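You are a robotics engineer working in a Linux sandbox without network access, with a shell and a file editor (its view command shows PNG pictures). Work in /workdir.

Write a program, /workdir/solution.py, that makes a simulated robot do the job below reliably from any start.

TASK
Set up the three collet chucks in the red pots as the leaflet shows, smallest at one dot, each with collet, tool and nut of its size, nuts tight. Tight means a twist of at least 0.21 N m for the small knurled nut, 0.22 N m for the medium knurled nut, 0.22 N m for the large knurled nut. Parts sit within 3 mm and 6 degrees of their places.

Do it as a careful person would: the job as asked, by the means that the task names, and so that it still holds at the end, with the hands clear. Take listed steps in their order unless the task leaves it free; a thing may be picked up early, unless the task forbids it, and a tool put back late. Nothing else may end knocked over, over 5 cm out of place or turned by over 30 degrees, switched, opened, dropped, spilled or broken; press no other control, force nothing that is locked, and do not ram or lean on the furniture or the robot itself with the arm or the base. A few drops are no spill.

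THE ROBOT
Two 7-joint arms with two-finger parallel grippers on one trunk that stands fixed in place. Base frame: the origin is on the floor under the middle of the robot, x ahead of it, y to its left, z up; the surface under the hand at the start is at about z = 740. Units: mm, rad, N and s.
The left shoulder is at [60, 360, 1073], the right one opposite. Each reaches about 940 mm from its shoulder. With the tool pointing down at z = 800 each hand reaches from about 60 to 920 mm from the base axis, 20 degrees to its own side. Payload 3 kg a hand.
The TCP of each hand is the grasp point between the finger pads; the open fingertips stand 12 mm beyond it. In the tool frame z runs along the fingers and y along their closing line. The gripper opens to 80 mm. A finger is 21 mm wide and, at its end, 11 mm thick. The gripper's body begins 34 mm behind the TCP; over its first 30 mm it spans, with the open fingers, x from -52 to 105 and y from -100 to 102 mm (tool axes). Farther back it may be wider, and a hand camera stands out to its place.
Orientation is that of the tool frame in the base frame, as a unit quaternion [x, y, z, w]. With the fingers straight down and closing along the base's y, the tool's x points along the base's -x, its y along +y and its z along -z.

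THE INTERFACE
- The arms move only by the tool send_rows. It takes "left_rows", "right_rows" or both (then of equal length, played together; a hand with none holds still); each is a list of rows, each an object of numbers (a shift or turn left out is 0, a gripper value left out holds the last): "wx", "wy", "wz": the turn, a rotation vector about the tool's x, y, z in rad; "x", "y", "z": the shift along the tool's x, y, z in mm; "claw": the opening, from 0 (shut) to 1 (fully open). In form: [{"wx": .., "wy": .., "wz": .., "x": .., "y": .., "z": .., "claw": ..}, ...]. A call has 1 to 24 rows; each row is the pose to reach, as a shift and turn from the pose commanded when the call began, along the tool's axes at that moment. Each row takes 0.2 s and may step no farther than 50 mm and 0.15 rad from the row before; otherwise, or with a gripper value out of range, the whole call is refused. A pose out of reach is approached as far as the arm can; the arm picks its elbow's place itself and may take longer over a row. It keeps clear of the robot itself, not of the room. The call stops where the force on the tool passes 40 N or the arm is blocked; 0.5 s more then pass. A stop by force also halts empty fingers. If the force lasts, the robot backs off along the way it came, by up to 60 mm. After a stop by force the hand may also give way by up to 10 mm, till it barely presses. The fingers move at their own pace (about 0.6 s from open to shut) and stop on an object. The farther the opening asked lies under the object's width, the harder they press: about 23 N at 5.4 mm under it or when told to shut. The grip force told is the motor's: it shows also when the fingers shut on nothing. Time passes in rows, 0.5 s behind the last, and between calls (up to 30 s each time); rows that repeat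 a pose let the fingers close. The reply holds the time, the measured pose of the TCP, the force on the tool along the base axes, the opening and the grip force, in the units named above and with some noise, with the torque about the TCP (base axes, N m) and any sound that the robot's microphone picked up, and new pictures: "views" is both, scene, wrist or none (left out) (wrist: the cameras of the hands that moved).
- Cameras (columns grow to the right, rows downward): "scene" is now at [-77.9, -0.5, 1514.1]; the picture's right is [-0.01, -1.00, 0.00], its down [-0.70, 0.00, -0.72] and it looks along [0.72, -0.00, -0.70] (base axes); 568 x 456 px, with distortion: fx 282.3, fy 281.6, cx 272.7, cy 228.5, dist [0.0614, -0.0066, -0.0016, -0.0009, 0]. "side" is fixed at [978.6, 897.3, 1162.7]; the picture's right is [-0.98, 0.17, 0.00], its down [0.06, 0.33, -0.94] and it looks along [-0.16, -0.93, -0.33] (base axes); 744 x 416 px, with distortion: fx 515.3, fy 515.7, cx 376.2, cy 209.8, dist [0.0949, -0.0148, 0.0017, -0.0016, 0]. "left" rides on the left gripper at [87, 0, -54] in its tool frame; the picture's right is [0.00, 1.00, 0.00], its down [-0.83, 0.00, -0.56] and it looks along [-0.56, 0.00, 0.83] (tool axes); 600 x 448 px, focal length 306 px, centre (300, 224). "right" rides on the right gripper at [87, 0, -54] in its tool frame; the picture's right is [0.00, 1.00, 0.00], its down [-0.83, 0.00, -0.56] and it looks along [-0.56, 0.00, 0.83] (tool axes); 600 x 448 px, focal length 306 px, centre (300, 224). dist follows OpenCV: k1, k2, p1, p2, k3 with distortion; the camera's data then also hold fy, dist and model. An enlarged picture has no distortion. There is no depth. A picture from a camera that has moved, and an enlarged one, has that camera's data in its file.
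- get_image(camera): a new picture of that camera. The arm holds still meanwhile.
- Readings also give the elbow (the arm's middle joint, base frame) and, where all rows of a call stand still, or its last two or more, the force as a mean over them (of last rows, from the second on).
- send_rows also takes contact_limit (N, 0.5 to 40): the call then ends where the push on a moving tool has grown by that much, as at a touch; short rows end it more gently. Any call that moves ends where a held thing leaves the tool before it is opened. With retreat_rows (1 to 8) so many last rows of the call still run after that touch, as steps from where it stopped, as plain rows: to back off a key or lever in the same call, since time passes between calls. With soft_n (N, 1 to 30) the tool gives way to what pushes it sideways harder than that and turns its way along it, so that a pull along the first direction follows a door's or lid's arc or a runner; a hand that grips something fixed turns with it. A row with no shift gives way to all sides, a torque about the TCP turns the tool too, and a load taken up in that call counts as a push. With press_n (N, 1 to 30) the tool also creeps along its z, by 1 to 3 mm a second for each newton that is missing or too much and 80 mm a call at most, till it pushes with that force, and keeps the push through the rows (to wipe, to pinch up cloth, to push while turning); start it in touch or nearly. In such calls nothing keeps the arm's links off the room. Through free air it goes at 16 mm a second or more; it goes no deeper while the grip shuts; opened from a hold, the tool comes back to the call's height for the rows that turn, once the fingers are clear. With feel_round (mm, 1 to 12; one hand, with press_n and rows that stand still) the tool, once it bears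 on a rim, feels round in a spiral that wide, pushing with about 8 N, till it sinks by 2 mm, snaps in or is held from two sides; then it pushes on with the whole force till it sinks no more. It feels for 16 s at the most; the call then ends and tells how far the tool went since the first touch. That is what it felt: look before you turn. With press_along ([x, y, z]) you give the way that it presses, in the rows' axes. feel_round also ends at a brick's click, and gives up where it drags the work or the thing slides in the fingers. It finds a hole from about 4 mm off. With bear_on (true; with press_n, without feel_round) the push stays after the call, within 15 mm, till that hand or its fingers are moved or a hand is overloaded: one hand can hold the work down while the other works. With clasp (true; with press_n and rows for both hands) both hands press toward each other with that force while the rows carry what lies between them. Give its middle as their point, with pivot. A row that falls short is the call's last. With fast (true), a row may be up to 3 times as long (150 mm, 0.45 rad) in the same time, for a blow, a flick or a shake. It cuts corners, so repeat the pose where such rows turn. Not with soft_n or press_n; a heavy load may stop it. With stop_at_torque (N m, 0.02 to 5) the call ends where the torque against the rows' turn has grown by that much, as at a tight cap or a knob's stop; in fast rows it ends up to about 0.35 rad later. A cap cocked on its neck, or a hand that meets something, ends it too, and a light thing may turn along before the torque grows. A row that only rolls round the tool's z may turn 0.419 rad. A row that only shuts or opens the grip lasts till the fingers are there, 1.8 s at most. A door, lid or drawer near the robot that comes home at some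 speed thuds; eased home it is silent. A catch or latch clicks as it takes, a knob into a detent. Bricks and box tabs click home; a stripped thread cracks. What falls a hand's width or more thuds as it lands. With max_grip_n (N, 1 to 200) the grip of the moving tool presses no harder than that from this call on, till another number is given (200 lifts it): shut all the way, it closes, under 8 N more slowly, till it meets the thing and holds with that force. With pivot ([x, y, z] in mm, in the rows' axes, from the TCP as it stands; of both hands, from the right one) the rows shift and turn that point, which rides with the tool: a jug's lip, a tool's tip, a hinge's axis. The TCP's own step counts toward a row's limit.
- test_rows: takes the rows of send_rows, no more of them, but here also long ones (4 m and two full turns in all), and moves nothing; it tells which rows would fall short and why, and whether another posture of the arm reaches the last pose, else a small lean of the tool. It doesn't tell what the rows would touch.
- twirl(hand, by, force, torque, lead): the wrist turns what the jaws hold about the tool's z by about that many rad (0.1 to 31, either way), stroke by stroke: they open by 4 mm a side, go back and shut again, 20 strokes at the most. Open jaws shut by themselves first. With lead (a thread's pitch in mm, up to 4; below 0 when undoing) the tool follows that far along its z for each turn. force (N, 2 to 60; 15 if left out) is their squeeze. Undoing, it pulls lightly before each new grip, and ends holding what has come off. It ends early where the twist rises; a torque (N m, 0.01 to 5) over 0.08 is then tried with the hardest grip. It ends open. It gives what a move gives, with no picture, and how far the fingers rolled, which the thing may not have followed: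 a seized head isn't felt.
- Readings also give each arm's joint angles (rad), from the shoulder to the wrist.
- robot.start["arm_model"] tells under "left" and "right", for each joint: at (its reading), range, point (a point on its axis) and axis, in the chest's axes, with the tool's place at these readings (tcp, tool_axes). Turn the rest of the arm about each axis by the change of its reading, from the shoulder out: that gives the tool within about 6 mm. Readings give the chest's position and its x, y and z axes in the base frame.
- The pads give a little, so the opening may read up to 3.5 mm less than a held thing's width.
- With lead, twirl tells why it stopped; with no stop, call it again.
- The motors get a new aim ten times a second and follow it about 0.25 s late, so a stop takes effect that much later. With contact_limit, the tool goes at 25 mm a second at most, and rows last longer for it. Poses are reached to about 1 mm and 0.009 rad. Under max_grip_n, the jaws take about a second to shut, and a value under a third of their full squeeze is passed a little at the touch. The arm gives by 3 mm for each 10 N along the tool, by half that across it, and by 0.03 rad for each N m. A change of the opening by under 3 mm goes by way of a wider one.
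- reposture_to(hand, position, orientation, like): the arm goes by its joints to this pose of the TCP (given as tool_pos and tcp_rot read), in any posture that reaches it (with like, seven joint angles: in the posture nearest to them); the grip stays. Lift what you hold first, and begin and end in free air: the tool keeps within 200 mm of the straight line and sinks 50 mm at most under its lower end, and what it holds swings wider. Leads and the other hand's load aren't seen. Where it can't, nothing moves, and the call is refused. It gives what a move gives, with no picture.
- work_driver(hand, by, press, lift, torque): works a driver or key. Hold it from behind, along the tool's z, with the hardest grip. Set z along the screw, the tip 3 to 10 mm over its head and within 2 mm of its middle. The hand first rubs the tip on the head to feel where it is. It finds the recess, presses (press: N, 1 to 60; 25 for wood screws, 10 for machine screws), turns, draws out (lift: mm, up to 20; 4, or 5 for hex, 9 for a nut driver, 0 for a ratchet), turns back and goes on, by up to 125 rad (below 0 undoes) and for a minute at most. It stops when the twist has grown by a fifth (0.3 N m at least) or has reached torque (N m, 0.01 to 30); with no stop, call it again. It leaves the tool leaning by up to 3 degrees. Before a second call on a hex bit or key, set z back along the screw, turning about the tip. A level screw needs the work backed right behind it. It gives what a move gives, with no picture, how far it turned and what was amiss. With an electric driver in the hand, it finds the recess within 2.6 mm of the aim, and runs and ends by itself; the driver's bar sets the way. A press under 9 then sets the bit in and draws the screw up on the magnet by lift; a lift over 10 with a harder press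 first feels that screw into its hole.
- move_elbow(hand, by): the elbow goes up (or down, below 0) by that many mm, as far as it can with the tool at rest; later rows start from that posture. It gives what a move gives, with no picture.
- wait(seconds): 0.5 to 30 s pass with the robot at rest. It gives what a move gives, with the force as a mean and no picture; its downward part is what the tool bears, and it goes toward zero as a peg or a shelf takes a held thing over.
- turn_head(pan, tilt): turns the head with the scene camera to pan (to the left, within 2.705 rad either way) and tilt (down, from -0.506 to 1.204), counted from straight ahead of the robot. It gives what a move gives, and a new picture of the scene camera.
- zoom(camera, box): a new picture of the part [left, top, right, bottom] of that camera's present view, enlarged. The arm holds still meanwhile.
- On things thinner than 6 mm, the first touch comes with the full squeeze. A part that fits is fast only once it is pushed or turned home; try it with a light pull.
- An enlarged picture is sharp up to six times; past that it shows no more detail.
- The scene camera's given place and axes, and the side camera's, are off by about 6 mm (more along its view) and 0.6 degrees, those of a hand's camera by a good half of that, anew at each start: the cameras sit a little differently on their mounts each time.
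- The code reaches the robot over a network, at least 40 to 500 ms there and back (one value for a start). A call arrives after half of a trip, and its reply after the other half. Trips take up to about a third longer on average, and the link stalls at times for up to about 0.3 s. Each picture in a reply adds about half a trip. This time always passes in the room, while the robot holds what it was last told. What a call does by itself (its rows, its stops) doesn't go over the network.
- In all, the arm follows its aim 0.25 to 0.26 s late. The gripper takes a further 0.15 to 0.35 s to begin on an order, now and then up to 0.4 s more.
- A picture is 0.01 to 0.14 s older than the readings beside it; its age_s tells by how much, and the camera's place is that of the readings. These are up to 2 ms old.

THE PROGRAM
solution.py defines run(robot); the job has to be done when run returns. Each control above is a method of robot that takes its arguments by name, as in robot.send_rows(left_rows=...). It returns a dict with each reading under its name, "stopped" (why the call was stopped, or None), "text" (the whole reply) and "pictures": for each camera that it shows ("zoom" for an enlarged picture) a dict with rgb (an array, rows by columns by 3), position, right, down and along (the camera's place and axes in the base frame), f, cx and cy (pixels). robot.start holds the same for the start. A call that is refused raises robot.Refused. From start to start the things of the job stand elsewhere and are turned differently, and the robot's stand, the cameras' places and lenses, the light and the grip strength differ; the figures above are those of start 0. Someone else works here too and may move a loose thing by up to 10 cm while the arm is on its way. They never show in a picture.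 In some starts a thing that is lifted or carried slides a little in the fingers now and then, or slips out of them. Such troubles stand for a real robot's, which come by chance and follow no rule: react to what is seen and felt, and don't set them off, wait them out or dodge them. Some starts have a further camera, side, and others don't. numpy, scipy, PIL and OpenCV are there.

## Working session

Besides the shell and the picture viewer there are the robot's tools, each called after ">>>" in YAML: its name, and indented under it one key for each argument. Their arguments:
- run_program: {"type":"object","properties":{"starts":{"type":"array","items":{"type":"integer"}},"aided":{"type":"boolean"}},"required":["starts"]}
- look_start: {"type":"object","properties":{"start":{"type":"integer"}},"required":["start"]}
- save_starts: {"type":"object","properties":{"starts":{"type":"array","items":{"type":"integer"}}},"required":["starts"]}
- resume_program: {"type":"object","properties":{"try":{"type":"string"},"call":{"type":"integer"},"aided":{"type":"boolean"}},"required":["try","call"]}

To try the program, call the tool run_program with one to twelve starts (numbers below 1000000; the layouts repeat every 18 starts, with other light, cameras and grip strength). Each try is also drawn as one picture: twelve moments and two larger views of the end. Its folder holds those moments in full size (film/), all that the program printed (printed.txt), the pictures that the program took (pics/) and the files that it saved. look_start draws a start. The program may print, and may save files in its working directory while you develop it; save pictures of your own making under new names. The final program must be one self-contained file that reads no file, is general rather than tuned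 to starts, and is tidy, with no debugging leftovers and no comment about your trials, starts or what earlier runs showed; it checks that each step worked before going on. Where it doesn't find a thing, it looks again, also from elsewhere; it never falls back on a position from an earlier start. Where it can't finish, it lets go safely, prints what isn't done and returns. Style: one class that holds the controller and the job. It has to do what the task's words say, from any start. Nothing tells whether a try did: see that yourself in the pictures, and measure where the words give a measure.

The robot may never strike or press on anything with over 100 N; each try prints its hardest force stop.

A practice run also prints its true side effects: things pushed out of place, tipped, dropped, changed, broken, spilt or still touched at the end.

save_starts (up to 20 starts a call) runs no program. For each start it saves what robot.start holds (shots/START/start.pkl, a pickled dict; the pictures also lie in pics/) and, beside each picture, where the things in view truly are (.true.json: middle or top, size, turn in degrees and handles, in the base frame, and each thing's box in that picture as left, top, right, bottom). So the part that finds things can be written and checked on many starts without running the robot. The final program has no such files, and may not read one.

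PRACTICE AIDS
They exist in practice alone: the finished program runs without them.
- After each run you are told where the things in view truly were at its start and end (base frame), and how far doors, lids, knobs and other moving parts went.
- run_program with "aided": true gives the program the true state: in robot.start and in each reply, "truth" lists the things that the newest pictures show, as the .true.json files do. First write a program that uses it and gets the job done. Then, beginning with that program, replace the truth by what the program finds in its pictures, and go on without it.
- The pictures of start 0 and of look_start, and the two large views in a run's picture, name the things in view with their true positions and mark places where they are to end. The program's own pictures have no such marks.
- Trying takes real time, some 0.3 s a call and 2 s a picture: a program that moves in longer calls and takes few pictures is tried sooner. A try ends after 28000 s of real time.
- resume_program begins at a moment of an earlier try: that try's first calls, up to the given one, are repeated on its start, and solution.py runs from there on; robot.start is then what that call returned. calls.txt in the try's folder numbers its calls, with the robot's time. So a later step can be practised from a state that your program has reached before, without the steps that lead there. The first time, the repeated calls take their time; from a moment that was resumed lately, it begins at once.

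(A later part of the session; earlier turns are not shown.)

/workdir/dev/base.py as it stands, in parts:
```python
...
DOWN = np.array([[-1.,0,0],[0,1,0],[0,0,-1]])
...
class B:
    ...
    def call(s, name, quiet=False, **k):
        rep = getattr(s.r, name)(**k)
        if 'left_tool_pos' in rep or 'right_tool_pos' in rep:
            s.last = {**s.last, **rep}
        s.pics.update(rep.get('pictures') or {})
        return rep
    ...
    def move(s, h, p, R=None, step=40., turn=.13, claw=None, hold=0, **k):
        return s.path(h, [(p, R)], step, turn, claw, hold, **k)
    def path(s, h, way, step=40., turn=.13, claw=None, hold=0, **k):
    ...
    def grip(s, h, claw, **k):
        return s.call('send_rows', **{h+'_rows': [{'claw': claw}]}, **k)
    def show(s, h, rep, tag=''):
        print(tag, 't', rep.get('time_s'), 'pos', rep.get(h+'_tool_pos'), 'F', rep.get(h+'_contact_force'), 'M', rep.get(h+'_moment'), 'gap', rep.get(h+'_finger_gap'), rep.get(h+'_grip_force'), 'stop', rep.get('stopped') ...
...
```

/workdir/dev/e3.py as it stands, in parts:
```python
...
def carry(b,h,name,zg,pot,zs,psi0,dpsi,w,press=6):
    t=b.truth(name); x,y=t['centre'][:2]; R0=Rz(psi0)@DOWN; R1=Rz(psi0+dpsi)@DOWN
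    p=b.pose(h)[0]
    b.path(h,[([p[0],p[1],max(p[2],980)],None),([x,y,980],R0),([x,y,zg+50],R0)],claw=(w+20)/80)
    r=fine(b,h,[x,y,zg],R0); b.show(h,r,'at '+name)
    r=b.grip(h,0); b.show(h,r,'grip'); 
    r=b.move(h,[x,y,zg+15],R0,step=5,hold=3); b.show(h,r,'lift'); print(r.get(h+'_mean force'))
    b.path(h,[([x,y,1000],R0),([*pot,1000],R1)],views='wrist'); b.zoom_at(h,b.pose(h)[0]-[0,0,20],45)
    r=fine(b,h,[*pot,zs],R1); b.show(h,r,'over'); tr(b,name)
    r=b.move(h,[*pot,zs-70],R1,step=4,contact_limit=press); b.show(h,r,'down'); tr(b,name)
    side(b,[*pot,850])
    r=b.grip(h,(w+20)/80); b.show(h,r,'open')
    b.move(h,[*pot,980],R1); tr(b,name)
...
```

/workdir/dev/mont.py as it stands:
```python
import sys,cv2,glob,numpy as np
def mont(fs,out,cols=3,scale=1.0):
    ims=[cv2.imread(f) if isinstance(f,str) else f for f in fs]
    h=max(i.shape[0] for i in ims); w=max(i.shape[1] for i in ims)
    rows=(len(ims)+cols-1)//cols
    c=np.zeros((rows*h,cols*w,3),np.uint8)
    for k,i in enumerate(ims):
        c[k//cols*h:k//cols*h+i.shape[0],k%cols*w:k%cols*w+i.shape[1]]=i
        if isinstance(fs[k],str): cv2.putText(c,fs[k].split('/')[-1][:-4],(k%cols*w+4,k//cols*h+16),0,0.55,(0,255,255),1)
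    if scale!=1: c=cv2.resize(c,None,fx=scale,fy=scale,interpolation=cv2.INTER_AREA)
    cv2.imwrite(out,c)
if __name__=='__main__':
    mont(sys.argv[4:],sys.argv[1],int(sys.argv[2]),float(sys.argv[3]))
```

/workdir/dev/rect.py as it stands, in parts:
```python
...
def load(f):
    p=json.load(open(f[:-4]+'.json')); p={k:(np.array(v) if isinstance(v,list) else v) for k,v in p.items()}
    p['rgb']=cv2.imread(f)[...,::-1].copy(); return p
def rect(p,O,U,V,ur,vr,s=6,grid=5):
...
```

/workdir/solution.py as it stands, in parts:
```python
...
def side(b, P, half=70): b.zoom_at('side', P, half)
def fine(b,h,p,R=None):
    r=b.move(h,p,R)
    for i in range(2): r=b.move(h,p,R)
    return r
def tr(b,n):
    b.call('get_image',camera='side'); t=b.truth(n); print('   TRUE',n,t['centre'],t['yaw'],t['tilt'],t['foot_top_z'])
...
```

```bash
cd /workdir; cut -c1-250 runs/005_start2/printed.txt; python3 dev/mont.py tmp/a.png 4 0.65 $(ls runs/005_start2/pics/*zoom.png)
```

```text
at small collet chuck t 7.4 pos [678.0, 58.7, 826.0] F [-1.0, 0.9, 0.4] M [-0.04, -0.02, 0.01] gap 41.9 0.0 stop None
grip t 8.8 pos [678.1, 58.8, 826.1] F [0.2, -0.9, 0.4] M [-0.02, 0.0, 0.01] gap 21.5 37.1 stop None
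lift t 10.8 pos [678.0, 59.2, 840.5] F [0.0, -0.7, -4.5] M [-0.02, 0.01, 0.01] gap 21.5 36.8 stop None
[-0.28, 0.09, -4.24]
over t 16.6 pos [619.9, 40.4, 895.0] F [0.7, -0.2, -3.8] M [0.03, -0.02, 0.03] gap 21.5 37.4 stop None
   TRUE small collet chuck [620.0, 40.0, 860.0] -90.0 0 [809.0, 911.0]
down t 20.6 pos [620.6, 39.9, 840.1] F [-0.7, 0.3, -2.6] M [0.04, 0.03, -0.03] gap 21.5 37.4 stop stopped in row 16 (left hand): the force on the tool changed by as much as was asked; the commanded pose now lies on the row's line, as far along as the
   TRUE small collet chuck [621.0, 40.0, 805.0] -90.0 0 [754.0, 856.0]
open t 22.1 pos [620.6, 39.9, 840.2] F [-1.1, -0.4, 0.5] M [-0.01, -0.04, 0.02] gap 41.7 0.1 stop None
   TRUE small collet chuck [621.0, 40.0, 805.0] -90.0 0 [754.0, 856.0]
at large collet chuck t 29.2 pos [480.7, 98.2, 825.8] F [0.3, 0.1, 0.6] M [-0.01, -0.01, 0.01] gap 51.7 0.2 stop None
grip t 30.9 pos [480.7, 98.0, 825.8] F [0.2, -0.4, -0.3] M [0.02, -0.01, 0.04] gap 31.5 37.0 stop None
lift t 32.9 pos [479.7, 98.7, 841.4] F [0.5, -0.5, -4.6] M [-0.04, -0.02, -0.01] gap 31.5 37.1 stop None
[-0.44, -0.02, -4.79]
over t 38.8 pos [619.8, -140.8, 894.0] F [-0.6, -0.4, -5.1] M [0.0, -0.05, -0.03] gap 31.5 36.5 stop None
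   TRUE large collet chuck [619.0, -140.0, 859.0] -90.0 1 [808.0, 910.0]
down t 42.8 pos [620.7, -140.7, 839.7] F [0.3, 0.0, -3.6] M [-0.01, -0.06, 0.01] gap 31.5 37.0 stop stopped in row 16 (left hand): the force on the tool changed by as much as was asked; the commanded pose now lies on the row's line, as far along as t
   TRUE large collet chuck [620.0, -140.0, 805.0] -90.0 0 [754.0, 856.0]
open t 44.3 pos [619.7, -140.4, 839.9] F [-0.3, 0.1, -0.2] M [0.01, 0.01, -0.03] gap 51.9 0.0 stop None
   TRUE large collet chuck [619.0, -140.0, 805.0] -90.0 0 [754.0, 856.0]
at small gold collet t 56.4 pos [685.7, -214.7, 779.6] F [3.2, 1.1, 0.7] M [0.05, 0.26, -0.21] gap 36.7 0.0 stop stopped in row 1 (right hand): the force on the tool passed its limit at 48 N (the readings are from after the stop); the commanded pose 
grip t 57.6 pos [685.7, -214.4, 779.6] F [4.2, -0.4, 3.1] M [0.04, 0.27, -0.17] gap 0.0 28.7 stop None
lift t 59.2 pos [682.1, -215.1, 782.3] F [11.2, -1.1, -5.8] M [-0.24, 0.51, -0.64] gap 0.0 28.8 stop None
[10.72, -1.39, -5.45]
over t 65.4 pos [620.2, 40.2, 905.2] F [0.1, -0.6, 0.5] M [0.01, 0.0, -0.01] gap 0.0 28.8 stop None
   TRUE small gold collet [681.0, -222.0, 754.0] -167.0 0 [740.0, 768.0]
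down t 68.5 pos [620.1, 40.4, 867.8] F [-0.6, 0.2, -0.1] M [0.0, 0.0, 0.04] gap 0.0 28.6 stop stopped in row 12 (right hand): the force on the tool changed by as much as was asked; the commanded pose now lies on the row's line, as far along as the to
   TRUE small gold collet [681.0, -222.0, 754.0] -167.0 0 [740.0, 768.0]
open t 70.0 pos [620.1, 40.4, 867.8] F [-0.3, 0.2, 0.1] M [0.02, -0.02, 0.03] gap 37.1 0.0 stop None
   TRUE small gold collet [681.0, -222.0, 754.0] -167.0 0 [740.0, 768.0]
at large gold collet t 77.1 pos [502.5, -123.0, 776.8] F [0.6, 0.5, 0.0] M [-0.01, 0.01, 0.02] gap 46.1 0.0 stop None
grip t 78.3 pos [502.5, -123.0, 776.7] F [-0.6, 0.0, 0.5] M [-0.02, 0.0, -0.02] gap 24.8 36.9 stop None
lift t 80.3 pos [503.0, -122.6, 791.6] F [0.1, -0.4, -0.4] M [0.04, -0.02, 0.01] gap 24.8 37.4 stop None
[-0.21, -0.16, -0.94]
over t 85.8 pos [619.6, -140.2, 904.5] F [0.1, -0.7, 0.0] M [0.02, -0.01, -0.01] gap 0.0 27.5 stop None
   TRUE large gold collet [507.0, -73.0, 757.0] -106.0 180 [740.0, 774.0]
down t 88.8 pos [619.5, -138.9, 867.9] F [0.2, -0.4, 0.3] M [-0.02, -0.01, -0.02] gap 0.0 27.6 stop stopped in row 11 (right hand): the force on the tool changed by as much as was asked; the commanded pose now lies on the row's line, as far along as 
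   TRUE large gold collet [507.0, -73.0, 757.0] -106.0 180 [740.0, 774.0]
open t 90.2 pos [619.7, -139.1, 867.4] F [-0.7, 0.2, -0.2] M [0.02, 0.02, 0.02] gap 46.6 0.1 stop None
   TRUE large gold collet [507.0, -73.0, 757.0] -106.0 180 [740.0, 774.0]
at black twist drill t 97.6 pos [710.1, -386.4, 802.4] F [0.7, 0.0, 0.1] M [0.0, -0.04, 0.01] gap 28.3 0.2 stop None
grip t 98.8 pos [710.1, -386.1, 802.5] F [-0.1, 0.4, 0.5] M [0.01, -0.02, 0.01] gap 6.6 37.0 stop None
lift t 100.8 pos [709.7, -386.0, 818.6] F [-0.1, -0.3, -0.7] M [0.03, 0.0, 0.02] gap 6.6 36.5 stop None
[-0.54, -0.05, 0.05]
over t 107.8 pos [620.3, 40.4, 935.0] F [-0.2, -0.1, 0.5] M [-0.01, 0.0, 0.01] gap 6.6 37.4 stop None
   TRUE black twist drill [620.0, 40.0, 910.0] -90.0 0 [877.0, 943.0]
down t 110.9 pos [618.9, 40.2, 896.0] F [-0.3, -0.4, -0.5] M [-0.02, -0.04, 0.02] gap 6.6 36.5 stop stopped in row 12 (right hand): the force on the tool changed by as much as was asked; the commanded pose now lies on the row's line, as far along as 
   TRUE black twist drill [619.0, 40.0, 871.0] -90.0 0 [838.0, 904.0]
open t 112.4 pos [618.9, 40.2, 895.9] F [-0.1, 0.2, 0.8] M [0.0, 0.02, 0.02] gap 27.6 0.0 stop None
   TRUE black twist drill [618.0, 40.0, 871.0] -90.0 0 [838.0, 904.0]
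at grey spot drill t 120.3 pos [710.9, -329.8, 802.3] F [0.4, 0.0, 0.1] M [0.01, 0.04, 0.0] gap 31.8 0.1 stop None
grip t 121.5 pos [710.8, -329.8, 802.3] F [-0.2, 0.8, 1.0] M [0.01, 0.0, -0.02] gap 11.3 37.0 stop None
lift t 123.5 pos [709.8, -330.2, 818.7] F [0.1, 0.6, -0.4] M [0.02, -0.04, -0.01] gap 11.3 36.9 stop None
[0.48, 0.44, -0.58]
over t 129.1 pos [620.1, -140.2, 935.3] F [-0.2, -0.1, -0.6] M [-0.04, 0.01, 0.02] gap 11.3 36.8 stop None
   TRUE grey spot drill [619.0, -140.0, 914.0] -10.0 1 [878.0, 950.0]
down t 132.6 pos [621.1, -141.0, 889.5] F [-0.8, -0.2, 1.0] M [0.0, 0.0, -0.02] gap 11.3 36.7 stop stopped in row 14 (right hand): the force on the tool changed by as much as was asked; the commanded pose now lies on the row's line, as far along as t
   TRUE grey spot drill [621.0, -141.0, 868.0] -10.0 1 [832.0, 904.0]
open t 134.0 pos [621.1, -141.0, 889.4] F [0.3, -0.1, 0.2] M [0.01, 0.02, 0.01] gap 32.0 0.1 stop None
   TRUE grey spot drill [621.0, -141.0, 868.0] -10.0 0 [832.0, 904.0]
                                                                                                                                                                                                                                                          
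```

View /workdir/tmp/a.png

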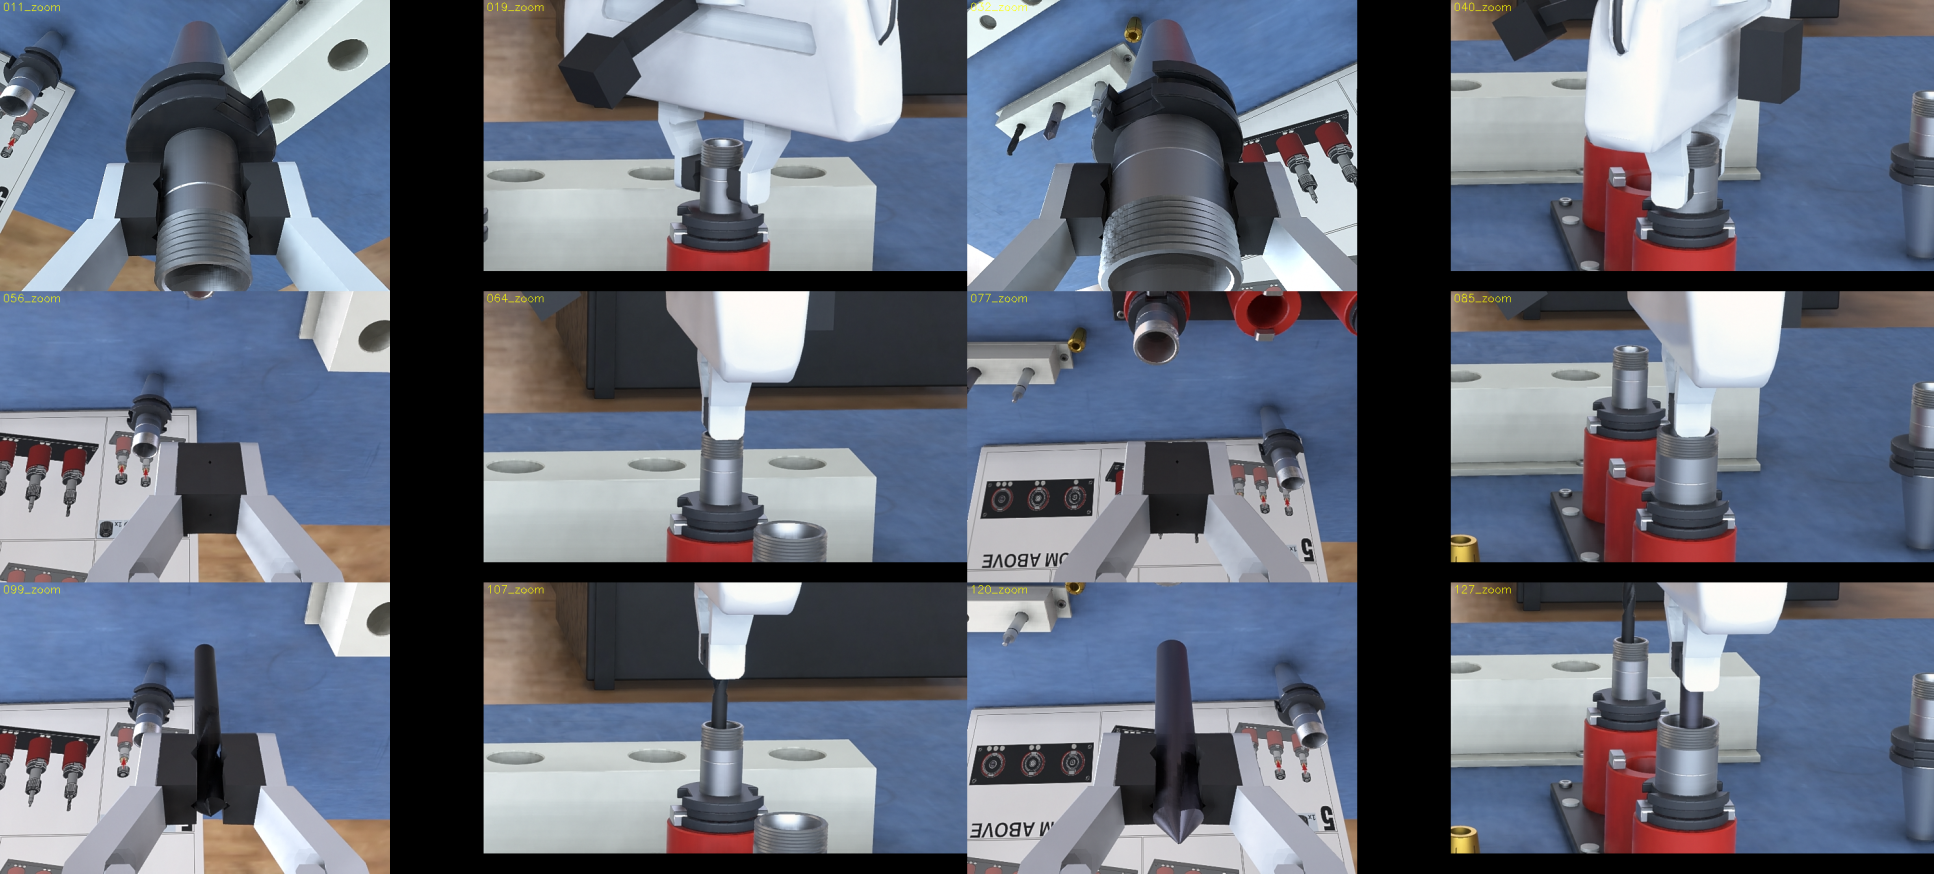

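```bash
cd /workdir; sed -n 66,82p runs/005_start2/calls.txt | cut -c1-300; ls runs/005_start2/pics | sed -n 1,200p | grep png | tr '\n' ' '
```

```text
66 84.9 s send_rows
67 85.8 s send_rows
68 85.9 s get_image
69 88.8 s send_rows
70 88.8 s get_image
71 89.0 s zoom
72 90.2 s send_rows
73 91.4 s send_rows
74 91.5 s get_image
75 95.0 s send_rows
76 96.0 s send_rows
77 96.8 s send_rows
78 97.6 s send_rows
79 98.8 s send_rows
80 100.8 s send_rows
81 104.6 s send_rows
82 104.8 s zoom
000_left.png 000_right.png 000_scene.png 000_side.png 009_left.png 011_zoom.png 015_side.png 018_side.png 019_zoom.png 022_side.png 031_left.png 032_zoom.png 037_side.png 039_side.png 040_zoom.png 044_side.png 054_right.png 056_zoom.png 060_side.png 063_side.png 064_zoom.png 067_side.png 076_right.png 077_zoom.png 082_side.png 084_side.png 085_zoom.png 089_side.png 097_right.png 099_zoom.png 103_side.png 106_side.png 107_zoom.png 110_side.png 118_right.png 120_zoom.png 124_side.png 126_side.png 127_zoom.png 131_side.png 
```

View /workdir/runs/005_start2/film.png

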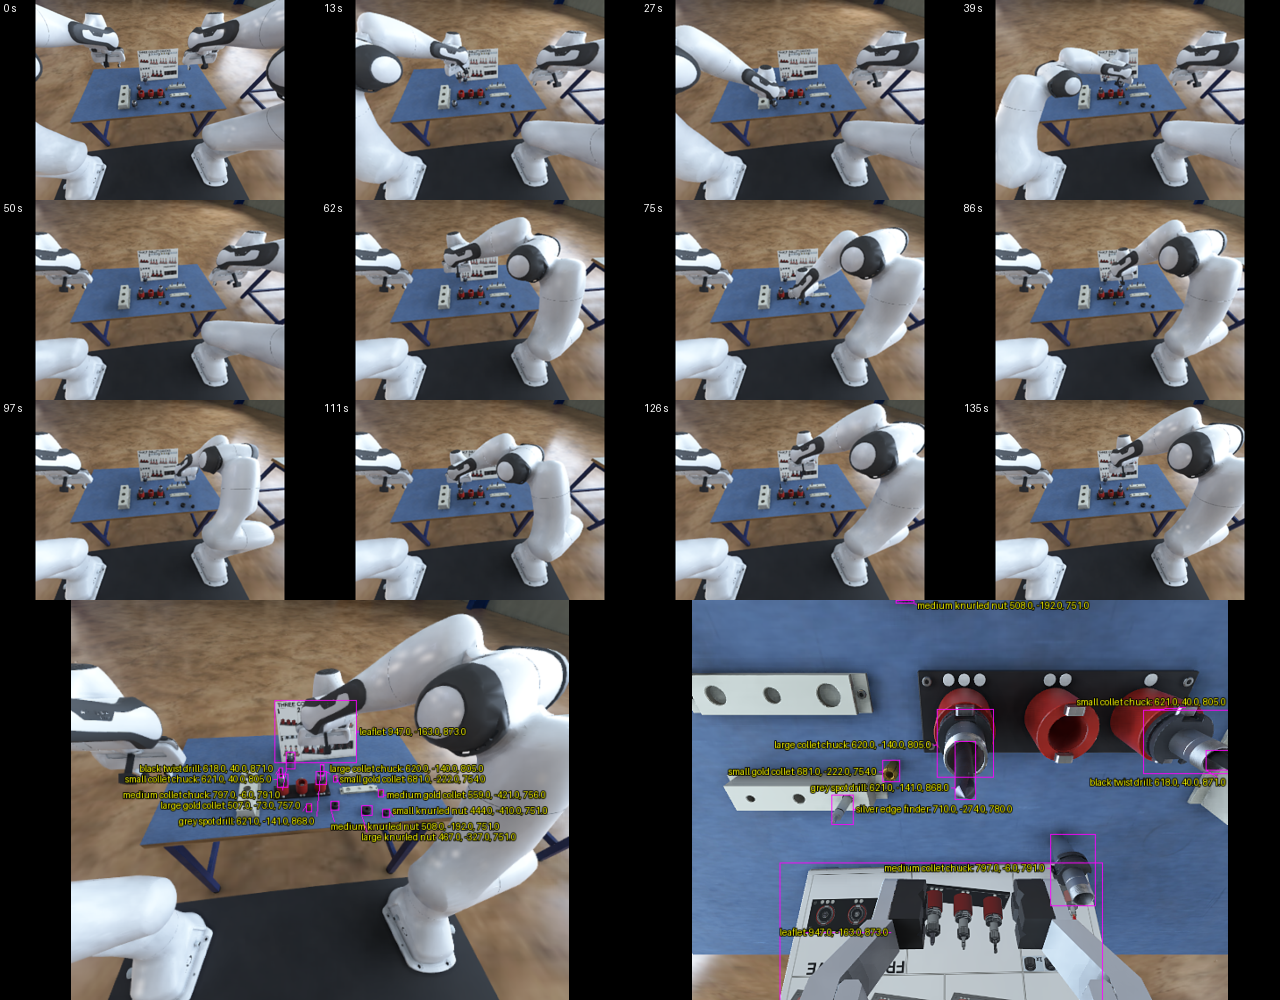

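```bash
cd /workdir; sed -n 33,42p runs/005_start2/calls.txt; python3 - <<'EOF'
s=open('dev/e3.py').read()
s=s[:s.index('def run')]
s=s.replace("b.path(h,[([x,y,1000],R0),([*pot,1000],R1)],views='wrist')","r=b.path(h,[([x,y,zs+30],R0),([*pot,zs+30],R1)],views='wrist'); b.show(h,r,'carried')")
s=s.replace("r=b.move(h,[*pot,zs-70]","r=b.move(h,[*pot,zs-80]")
s+='''
def nut(b,h,name,pot,w,psi):
    carry(b,h,name,765,pot,935,psi,-psi,w,4)
def run(robot):
    b = B(robot)
    pots=[(620,40),(620,-50),(620,-140)]
    b.call('get_image',camera='side')
    b.move('left',[450,400,1050],DOWN)
    carry(b,'right','large gold collet',774,pots[2],905,0,0,26,3)
    carry(b,'right','small gold collet',769,pots[0],905,0.9,-0.9,17,3)
    carry(b,'right','black twist drill',803,pots[0],945,0,0,8,3)
    carry(b,'right','grey spot drill',803,pots[2],945,0,0,12,3)
    nut(b,'right','small knurled nut',pots[0],28,0)
    nut(b,'right','large knurled nut',pots[2],42,0)
    print(' '*2000)
'''
open('dev/e4.py','w').write(s)
EOF
cat dev/base.py dev/e4.py > solution.py
```

```text
33 42.9 s get_image
34 43.1 s zoom
35 44.3 s send_rows
36 45.7 s send_rows
37 45.8 s get_image
38 49.5 s send_rows
39 53.6 s send_rows
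40 54.7 s send_rows
41 55.5 s send_rows
42 56.4 s send_rows
```

>>> resume_program:
  try: "005_start2"
  call: 36
  aided: true

```text
start 2: the program ran to its end; ended at 183 s after 110 calls; force stops 6, the hardest at 52 N; side effects: none; picture: runs/006_start2/film.png
truly, at the start (base frame, mm): small collet chuck middle [678.0, 59.0, 791.0], turned -129.0 degrees; small gold collet middle [680.0, -213.0, 754.0], turned -170.0 degrees; black twist drill middle [710.0, -386.0, 778.0], turned -90.0 degrees; medium collet chuck middle [797.0, -6.0, 791.0], turned 160.0 degrees; medium gold collet middle [559.0, -421.0, 756.0], turned -137.0 degrees; silver edge finder middle [710.0, -274.0, 780.0], turned -50.0 degrees; large collet chuck middle [480.0, 98.0, 791.0], turned -58.0 degrees; large gold collet middle [503.0, -123.0, 757.0], turned 98.0 degrees; grey spot drill middle [710.0, -330.0, 781.0], turned -10.0 degrees; small knurled nut middle [444.0, -410.0, 751.0], turned 76.0 degrees; medium knurled nut middle [508.0, -192.0, 751.0], turned -56.0 degrees; large knurled nut middle [467.0, -327.0, 751.0], turned -162.0 degrees
truly, at the end (base frame, mm): small collet chuck middle [620.0, 40.0, 805.0], turned -90.0 degrees; small gold collet middle [680.0, -213.0, 754.0], turned -170.0 degrees; black twist drill middle [619.0, 40.0, 871.0], turned -90.0 degrees; medium collet chuck middle [797.0, -6.0, 791.0], turned 160.0 degrees; medium gold collet middle [559.0, -421.0, 756.0], turned -137.0 degrees; silver edge finder middle [710.0, -274.0, 780.0], turned -50.0 degrees; large collet chuck middle [620.0, -140.0, 805.0], turned -90.0 degrees; large gold collet middle [503.0, -113.0, 752.0], turned 127.0 degrees; grey spot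 drill middle [620.0, -141.0, 868.0], turned -10.0 degrees; small knurled nut middle [620.0, 40.0, 865.0], turned 76.0 degrees; medium knurled nut middle [508.0, -192.0, 751.0], turned -56.0 degrees; large knurled nut middle [620.0, -140.0, 865.0], turned -162.0 degrees; leaflet middle [947.0, -163.0, 873.0], turned -88.0 degrees
 [620.1, -140.1, 878.5] F [-0.3, 0.2, 0.2] M [0.05, -0.07, -0.02] gap 41.1 37.0 stop stopped in row 16 (right hand): the force on the tool changed by as much as was asked; the commanded pose now lies on the row's line, as far along as the tool got
   TRUE large knurled nut [620.0, -140.0, 865.0] -162.0 0 [854.0, 876.0]
open t 181.7 pos [620.1, -140.1, 878.5] F [0.3, 0.1, -0.6] M [0.01, -0.04, -0.01] gap 61.9 0.1 stop None
   TRUE large knurled nut [620.0, -140.0, 865.0] -162.0 0 [854.0, 876.0]
```

```bash
cd /workdir; d=$(ls -d runs/* | tail -1); echo $d; cut -c1-170 $d/printed.txt | grep -v '^open\|^at'; python3 dev/mont.py tmp/a.png 4 0.65 $(ls $d/pics/*zoom.png | tail -12)
```

```text
runs/006_start2
grip t 57.2 pos [503.0, -122.6, 773.3] F [-0.9, -0.2, -0.1] M [0.0, -0.04, -0.01] gap 25.4 36.5 stop None
lift t 59.4 pos [503.6, -123.3, 788.6] F [-0.4, 0.0, 0.2] M [0.02, 0.01, 0.01] gap 25.4 37.3 stop None
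[-0.17, -0.19, -0.66]
carried t 61.8 pos [619.8, -139.3, 934.8] F [0.3, 0.0, -0.2] M [0.01, -0.05, -0.02] gap 0.0 28.1 stop stopped in row 7 (right hand): the held thing left the tool; the com
over t 64.4 pos [620.5, -139.4, 904.8] F [0.2, -0.2, -0.6] M [-0.01, 0.01, -0.01] gap 0.0 28.8 stop None
   TRUE large gold collet [503.0, -113.0, 752.0] 127.0 82 [736.0, 768.0]
down t 67.3 pos [619.3, -139.9, 868.1] F [0.8, -0.1, 0.6] M [-0.01, 0.0, -0.02] gap 0.0 28.3 stop stopped in row 11 (right hand): the force on the tool changed by as much
   TRUE large gold collet [503.0, -113.0, 752.0] 127.0 82 [736.0, 768.0]
   TRUE large gold collet [503.0, -113.0, 752.0] 127.0 82 [736.0, 768.0]
grip t 78.9 pos [689.8, -213.1, 817.7] F [0.0, 0.1, 1.0] M [0.08, 0.05, -0.02] gap 0.0 28.7 stop None
lift t 81.0 pos [688.6, -210.0, 813.0] F [0.3, 0.8, 0.8] M [-0.07, -0.04, -0.04] gap 0.0 0.0 stop stopped in row 8 (right hand): the force on the tool passed its limit at
None
carried t 83.8 pos [618.8, 38.4, 932.5] F [0.3, -0.6, -1.1] M [0.02, -0.01, 0.01] gap 0.0 0.1 stop None
over t 86.6 pos [620.2, 39.6, 904.6] F [-0.4, -0.2, -0.6] M [0.0, -0.02, -0.03] gap 0.0 0.1 stop None
   TRUE small gold collet [680.0, -213.0, 754.0] -170.0 0 [740.0, 767.0]
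down t 89.6 pos [620.0, 40.4, 867.8] F [-0.1, -0.1, 0.2] M [-0.01, 0.01, 0.04] gap 0.0 0.1 stop stopped in row 11 (right hand): the force on the tool changed by as much a
   TRUE small gold collet [680.0, -213.0, 754.0] -170.0 0 [740.0, 767.0]
   TRUE small gold collet [680.0, -213.0, 754.0] -170.0 0 [740.0, 767.0]
grip t 100.3 pos [709.9, -385.7, 802.9] F [-0.2, -0.9, -0.9] M [-0.03, -0.01, 0.0] gap 7.1 36.9 stop None
lift t 102.3 pos [710.0, -385.5, 818.3] F [-0.4, 0.3, -0.2] M [0.02, 0.0, 0.0] gap 7.1 37.1 stop None
[-0.24, 0.06, -0.29]
carried t 105.9 pos [621.1, 41.3, 974.1] F [-0.1, -0.3, 0.0] M [0.04, 0.05, 0.01] gap 7.1 36.7 stop None
over t 108.5 pos [619.8, 39.9, 944.4] F [-0.7, 0.1, 0.7] M [0.01, -0.01, 0.01] gap 7.1 37.0 stop None
   TRUE black twist drill [620.0, 40.0, 919.0] -90.0 0 [886.0, 952.0]
down t 112.1 pos [619.5, 40.3, 896.5] F [-1.1, -0.1, -0.4] M [0.01, 0.04, -0.02] gap 7.1 37.2 stop stopped in row 14 (right hand): the force on the tool changed by as muc
   TRUE black twist drill [619.0, 40.0, 871.0] -90.0 0 [838.0, 904.0]
   TRUE black twist drill [619.0, 40.0, 871.0] -90.0 0 [838.0, 904.0]
grip t 122.5 pos [710.5, -329.7, 802.5] F [-0.6, -0.4, -0.5] M [0.03, -0.04, 0.01] gap 11.2 37.0 stop None
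lift t 124.5 pos [710.1, -329.9, 818.3] F [-0.5, 0.1, 0.0] M [-0.02, 0.03, 0.0] gap 11.2 36.7 stop None
[-0.04, 0.02, -0.59]
carried t 127.2 pos [622.0, -139.0, 974.2] F [0.4, -1.7, -0.6] M [0.0, 0.01, 0.03] gap 11.2 37.3 stop None
over t 129.7 pos [620.4, -140.4, 945.2] F [-0.4, -0.3, -0.9] M [-0.05, 0.0, -0.01] gap 11.2 37.4 stop None
   TRUE grey spot drill [620.0, -140.0, 924.0] -10.0 0 [888.0, 960.0]
down t 133.7 pos [620.9, -140.4, 889.5] F [-0.5, 0.3, -0.4] M [0.03, 0.0, -0.02] gap 11.2 37.2 stop stopped in row 16 (right hand): the force on the tool changed by as mu
   TRUE grey spot drill [620.0, -140.0, 868.0] -10.0 0 [832.0, 904.0]
   TRUE grey spot drill [620.0, -140.0, 868.0] -10.0 0 [832.0, 904.0]
grip t 144.7 pos [444.0, -409.8, 765.6] F [0.7, 1.1, 1.2] M [-0.03, -0.02, -0.02] gap 27.0 37.2 stop None
lift t 146.5 pos [443.9, -409.6, 780.1] F [0.4, -0.8, -0.2] M [0.05, 0.03, 0.02] gap 27.0 37.2 stop None
[0.18, 0.01, -0.33]
carried t 150.7 pos [617.3, 42.2, 964.2] F [-0.3, -0.3, 0.1] M [0.03, 0.06, 0.04] gap 27.0 37.3 stop None
over t 153.5 pos [619.6, 40.8, 935.2] F [0.0, 0.1, -0.3] M [-0.04, -0.03, 0.0] gap 27.0 37.2 stop None
   TRUE small knurled nut [619.0, 41.0, 921.0] 76.0 0 [909.0, 932.0]
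down t 157.6 pos [620.7, 39.6, 879.2] F [0.3, 0.6, 0.5] M [-0.07, -0.01, 0.01] gap 27.0 36.5 stop stopped in row 17 (right hand): the force on the tool changed by as much
   TRUE small knurled nut [620.0, 40.0, 865.0] 76.0 0 [854.0, 876.0]
   TRUE small knurled nut [620.0, 40.0, 865.0] 76.0 0 [854.0, 876.0]
grip t 168.6 pos [467.3, -327.2, 764.4] F [0.2, -0.3, 0.7] M [-0.01, -0.01, 0.01] gap 41.1 36.9 stop None
lift t 170.6 pos [467.2, -327.6, 780.9] F [0.3, 0.4, -1.3] M [0.01, 0.01, 0.01] gap 41.1 37.0 stop None
[-0.11, -0.01, -1.23]
carried t 173.6 pos [620.1, -138.8, 965.0] F [-0.4, -0.4, -0.6] M [-0.01, -0.03, -0.02] gap 41.1 37.3 stop None
over t 176.2 pos [620.0, -140.4, 934.5] F [0.4, 0.1, -1.8] M [0.01, 0.02, -0.03] gap 41.1 36.8 stop None
   TRUE large knurled nut [620.0, -140.0, 921.0] -162.0 1 [910.0, 932.0]
down t 180.2 pos [620.1, -140.1, 878.5] F [-0.3, 0.2, 0.2] M [0.05, -0.07, -0.02] gap 41.1 37.0 stop stopped in row 16 (right hand): the force on the tool changed by as m
   TRUE large knurled nut [620.0, -140.0, 865.0] -162.0 0 [854.0, 876.0]
   TRUE large knurled nut [620.0, -140.0, 865.0] -162.0 0 [854.0, 876.0]
                                                                                                                                                                          
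```

View /workdir/tmp/a.png

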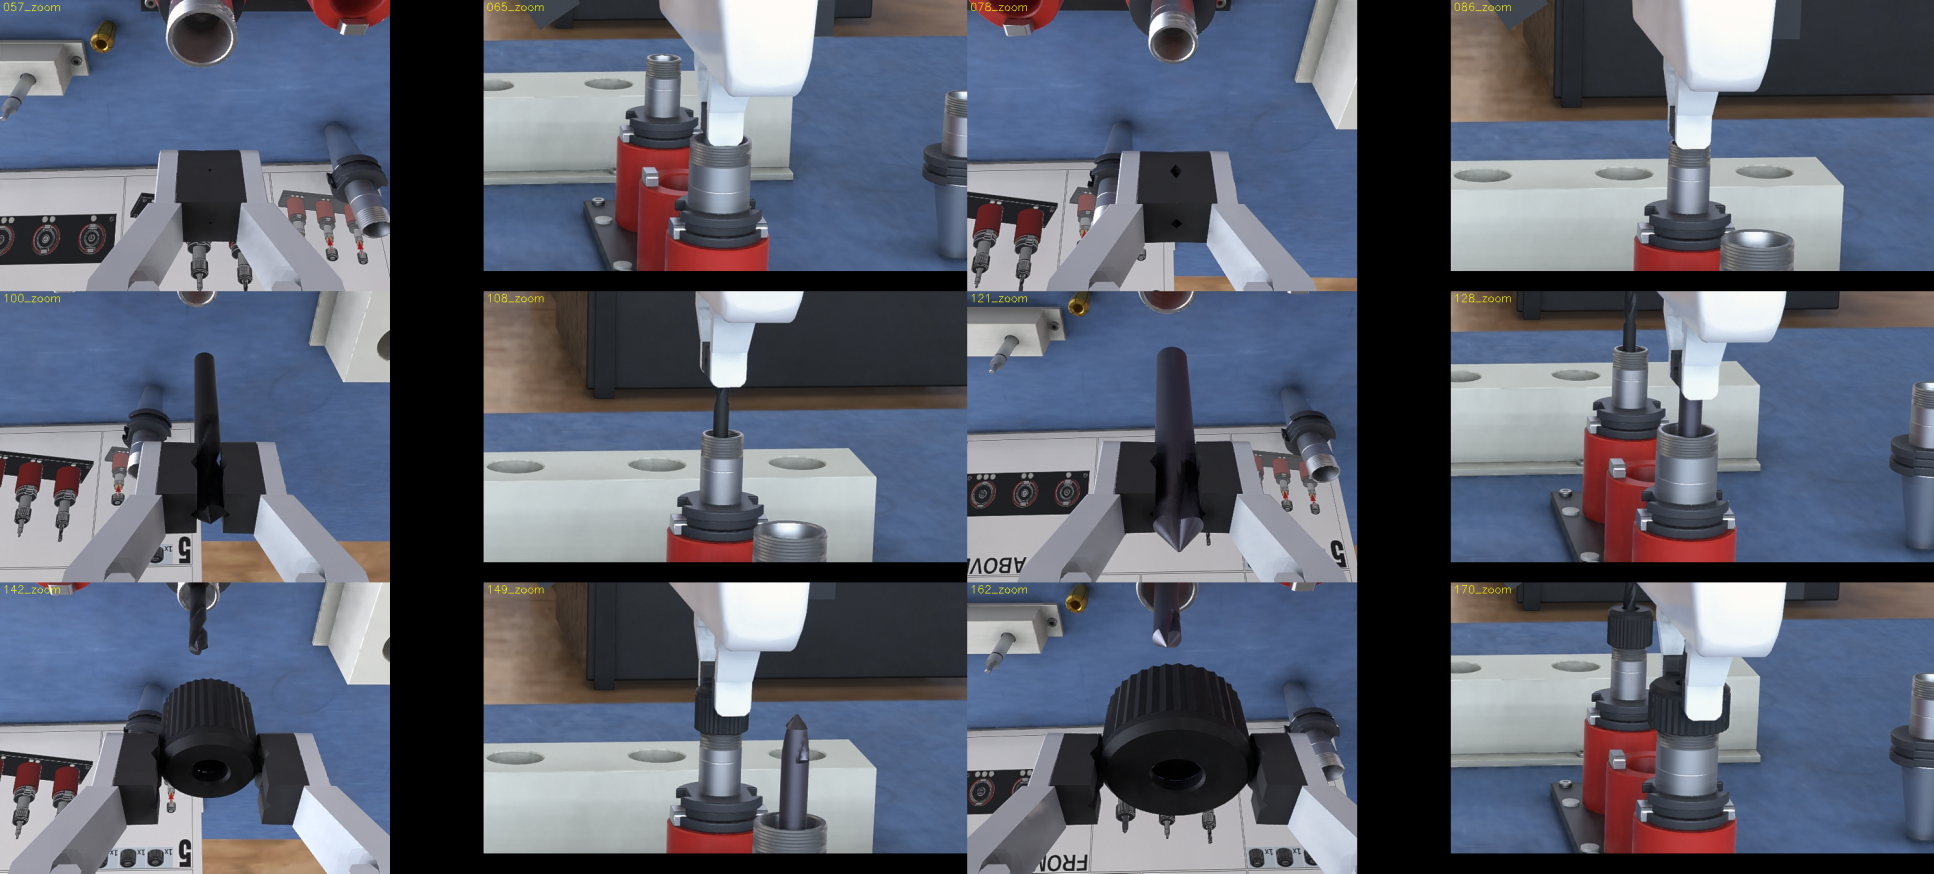

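```bash
cd /workdir; python3 - <<'EOF'
import sys,glob; sys.path.insert(0,'dev')
from rect import *
from mont import mont
d='runs/003_start2/pics/'
a=rect(load(d+'019_zoom.png'),[559.4+4,99.9,950.1-8],[-1,0,0],[0,0,1],(-80,130),(-25,215),3.3,10)
b=rect(load(d+'022_zoom.png'),[560.4+4,100.2,950.2-8],[-1,0,0],[0,0,1],(-120,120),(-25,215),3.3,10)
c=rect(load(d+'020_zoom.png'),[559.4+4,99.9,950.1-8],[-1,0,0],[0,0,1],(-45,45),(-20,45),7,5)
e=rect(load(d+'023_zoom.png'),[560.4+4,100.2,950.2-8],[-1,0,0],[0,0,1],(-105,15),(-20,45),7,5)
im=np.zeros((800+460,1490,3),np.uint8)
im[:a.shape[0],:a.shape[1]]=a; im[:b.shape[0],695:695+b.shape[1]]=b; im[800:800+c.shape[0],:c.shape[1]]=c; im[800:800+e.shape[0],640:640+e.shape[1]]=e
cv2.imwrite('tmp/a.png',im)
EOF
```

```text
(no output)
```

View /workdir/tmp/a.png

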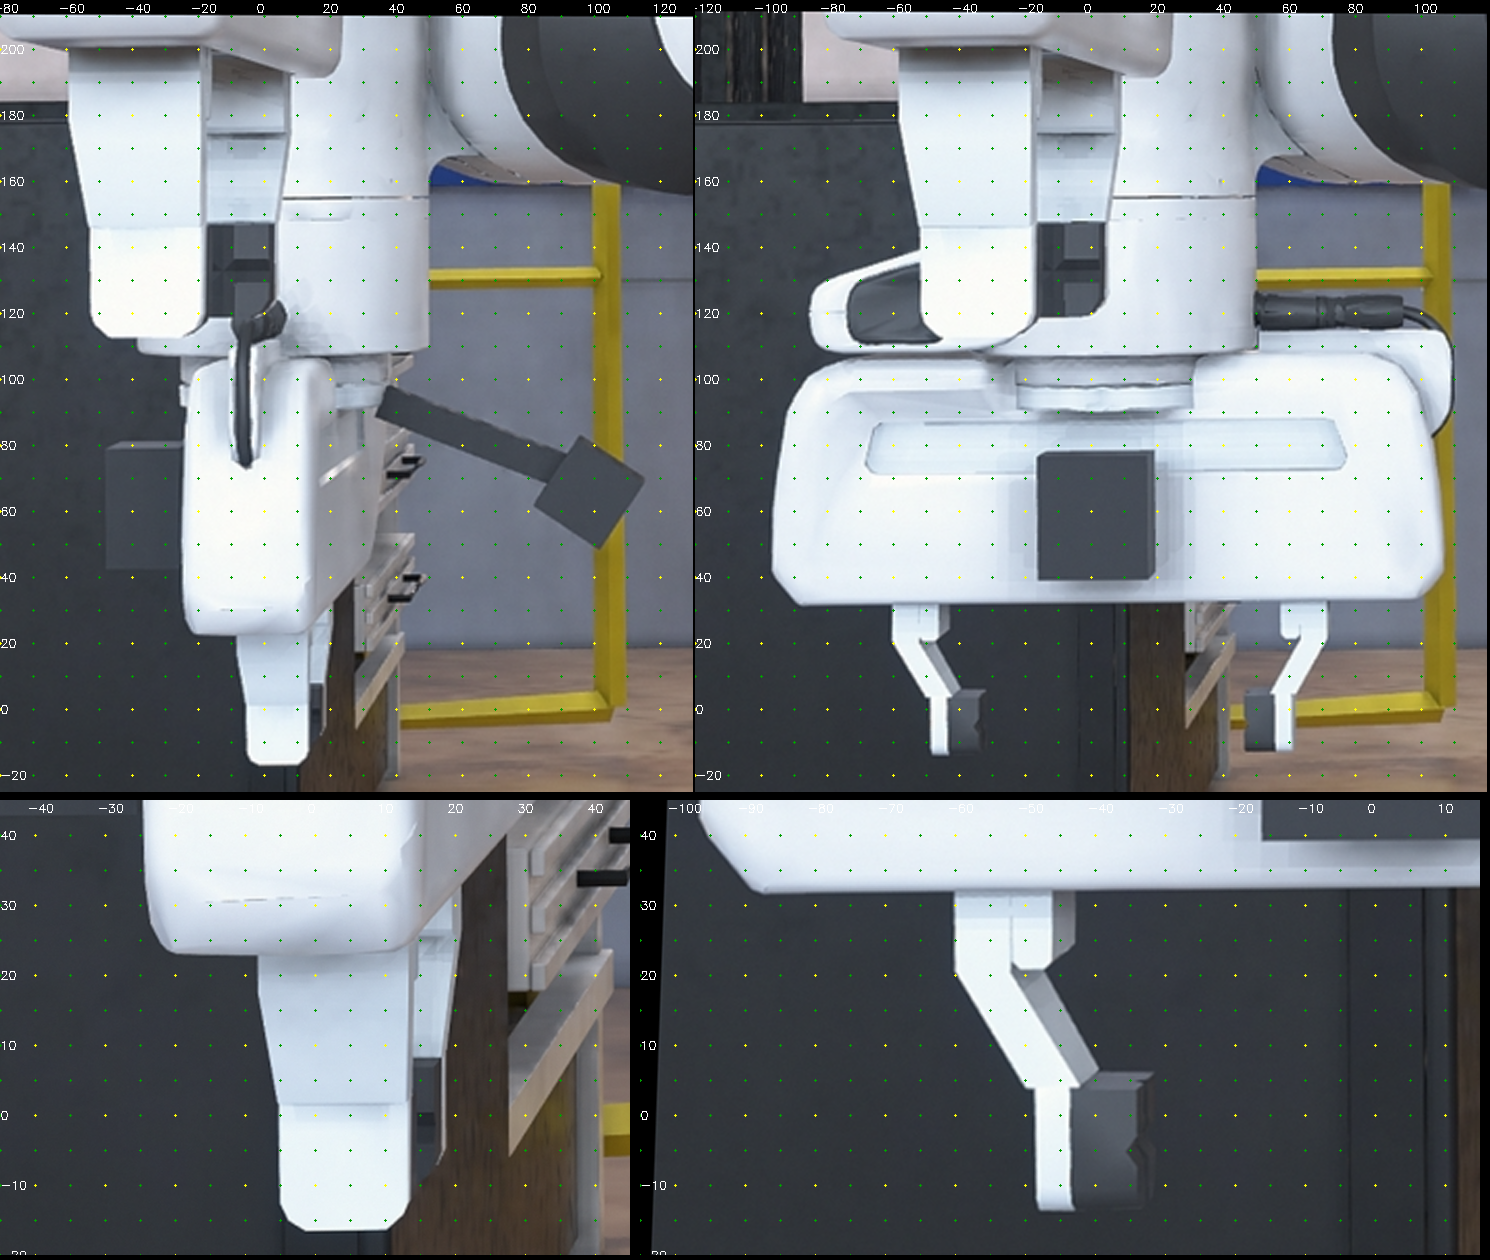

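```bash
cd /workdir
python3 - <<'EOF'
s=open('dev/e4.py').read()
s=s[:s.index('def run')]
s+='''
def run(robot):
    b = B(robot); h='right'
    pots=[(620,40),(620,-50),(620,-140)]
    b.call('get_image',camera='side')
    b.move('left',[450,400,1050],DOWN)
    b.path(h,[([559,-421,900],DOWN)],claw=.5); fine(b,h,[559,-421,766],DOWN); b.grip(h,0)
    for z in range(776,900,10):
        r=b.move(h,[559,-421,z],DOWN); b.show(h,r,'up')
        if r['stopped']: print(r['text'][-300:]); break
    tr(b,'medium gold collet')
    b.move(h,[559,-421,900],DOWN)
    carry(b,'right','large gold collet',774,pots[2],905,0,0,26,3)
    carry(b,'right','small gold collet',771,pots[0],905,2.3,-2.3,17,3)
    carry(b,'right','black twist drill',803,pots[0],945,0,0,8,3)
    carry(b,'right','grey spot drill',803,pots[2],945,0,0,12,3)
    for n,pot,w in (('small knurled nut',pots[0],28),('large knurled nut',pots[2],42)):
        nut(b,'right',n,pot,w,0)
        fine(b,h,[*pot,878.5],DOWN)
        for i in range(4):
            r=b.call('twirl',hand=h,by=31,lead=1.5,torque=0.3); print(r['text'].split('left_tool')[0], r['text'].split('head pan')[1], r['stopped']); b.show(h,r,'twirl'); tr(b,n); side(b,[*pot,880],45)
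            if r['stopped']: break
        b.move(h,[*pot,980],DOWN)
    print(' '*2000)
'''
open('dev/e5.py','w').write(s)
EOF
cat dev/base.py dev/e5.py > solution.py
```

```text
(no output)
```

>>> resume_program:
  try: "005_start2"
  call: 36
  aided: true

```text
start 2: the program ran to its end; ended at 449 s after 150 calls; force stops 0; side effects: none; picture: runs/007_start2/film.png
truly, at the start (base frame, mm): small collet chuck middle [678.0, 59.0, 791.0], turned -129.0 degrees; small gold collet middle [680.0, -213.0, 754.0], turned -170.0 degrees; black twist drill middle [710.0, -386.0, 778.0], turned -90.0 degrees; medium collet chuck middle [797.0, -6.0, 791.0], turned 160.0 degrees; medium gold collet middle [559.0, -421.0, 756.0], turned -137.0 degrees; silver edge finder middle [710.0, -274.0, 780.0], turned -50.0 degrees; large collet chuck middle [480.0, 98.0, 791.0], turned -58.0 degrees; large gold collet middle [503.0, -123.0, 757.0], turned 98.0 degrees; grey spot drill middle [710.0, -330.0, 781.0], turned -10.0 degrees; small knurled nut middle [444.0, -410.0, 751.0], turned 76.0 degrees; medium knurled nut middle [508.0, -192.0, 751.0], turned -56.0 degrees; large knurled nut middle [467.0, -327.0, 751.0], turned -162.0 degrees
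truly, at the end (base frame, mm): small collet chuck middle [620.0, 40.0, 805.0], turned -89.0 degrees; small gold collet middle [620.0, 40.0, 852.0], turned 60.0 degrees; black twist drill middle [620.0, 40.0, 871.0], turned -89.0 degrees; medium collet chuck middle [797.0, -6.0, 791.0], turned 160.0 degrees; medium gold collet middle [456.0, -503.0, 750.0], turned -58.0 degrees; silver edge finder middle [710.0, -274.0, 780.0], turned -50.0 degrees; large collet chuck middle [620.0, -140.0, 805.0], turned -89.0 degrees; large gold collet middle [485.0, -144.0, 752.0], turned 123.0 degrees; grey spot drill middle [621.0, -140.0, 868.0], turned -8.0 degrees; small knurled nut middle [620.0, 40.0, 859.0], turned 64.0 degrees; medium knurled nut middle [508.0, -192.0, 751.0], turned -56.0 degrees; large knurled nut middle [620.0, -140.0, 859.0], turned -161.0 degrees; leaflet middle [947.0, -163.0, 873.0], turned -88.0 degrees
6 0.0 stop None
   TRUE large knurled nut [620.0, -140.0, 861.0] -92.0 0 [850.0, 872.0]
time_s: 447.7
 , tilt: [-0.106, 0.869]
fingers rolled: 7.365
strokes: 5
stopped: the twist at the wrist rose to the torque asked for the twist at the wrist rose to the torque asked for
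twirl t 447.7 pos [620.6, -140.1, 873.0] F [1.0, -0.3, -0.2] M [-0.02, 0.01, 0.04] gap 63.2 0.2 stop the twist at the wrist rose to the torque asked for
   TRUE large knurled nut [620.0, -140.0, 859.0] -161.0 0 [848.0, 870.0]
```

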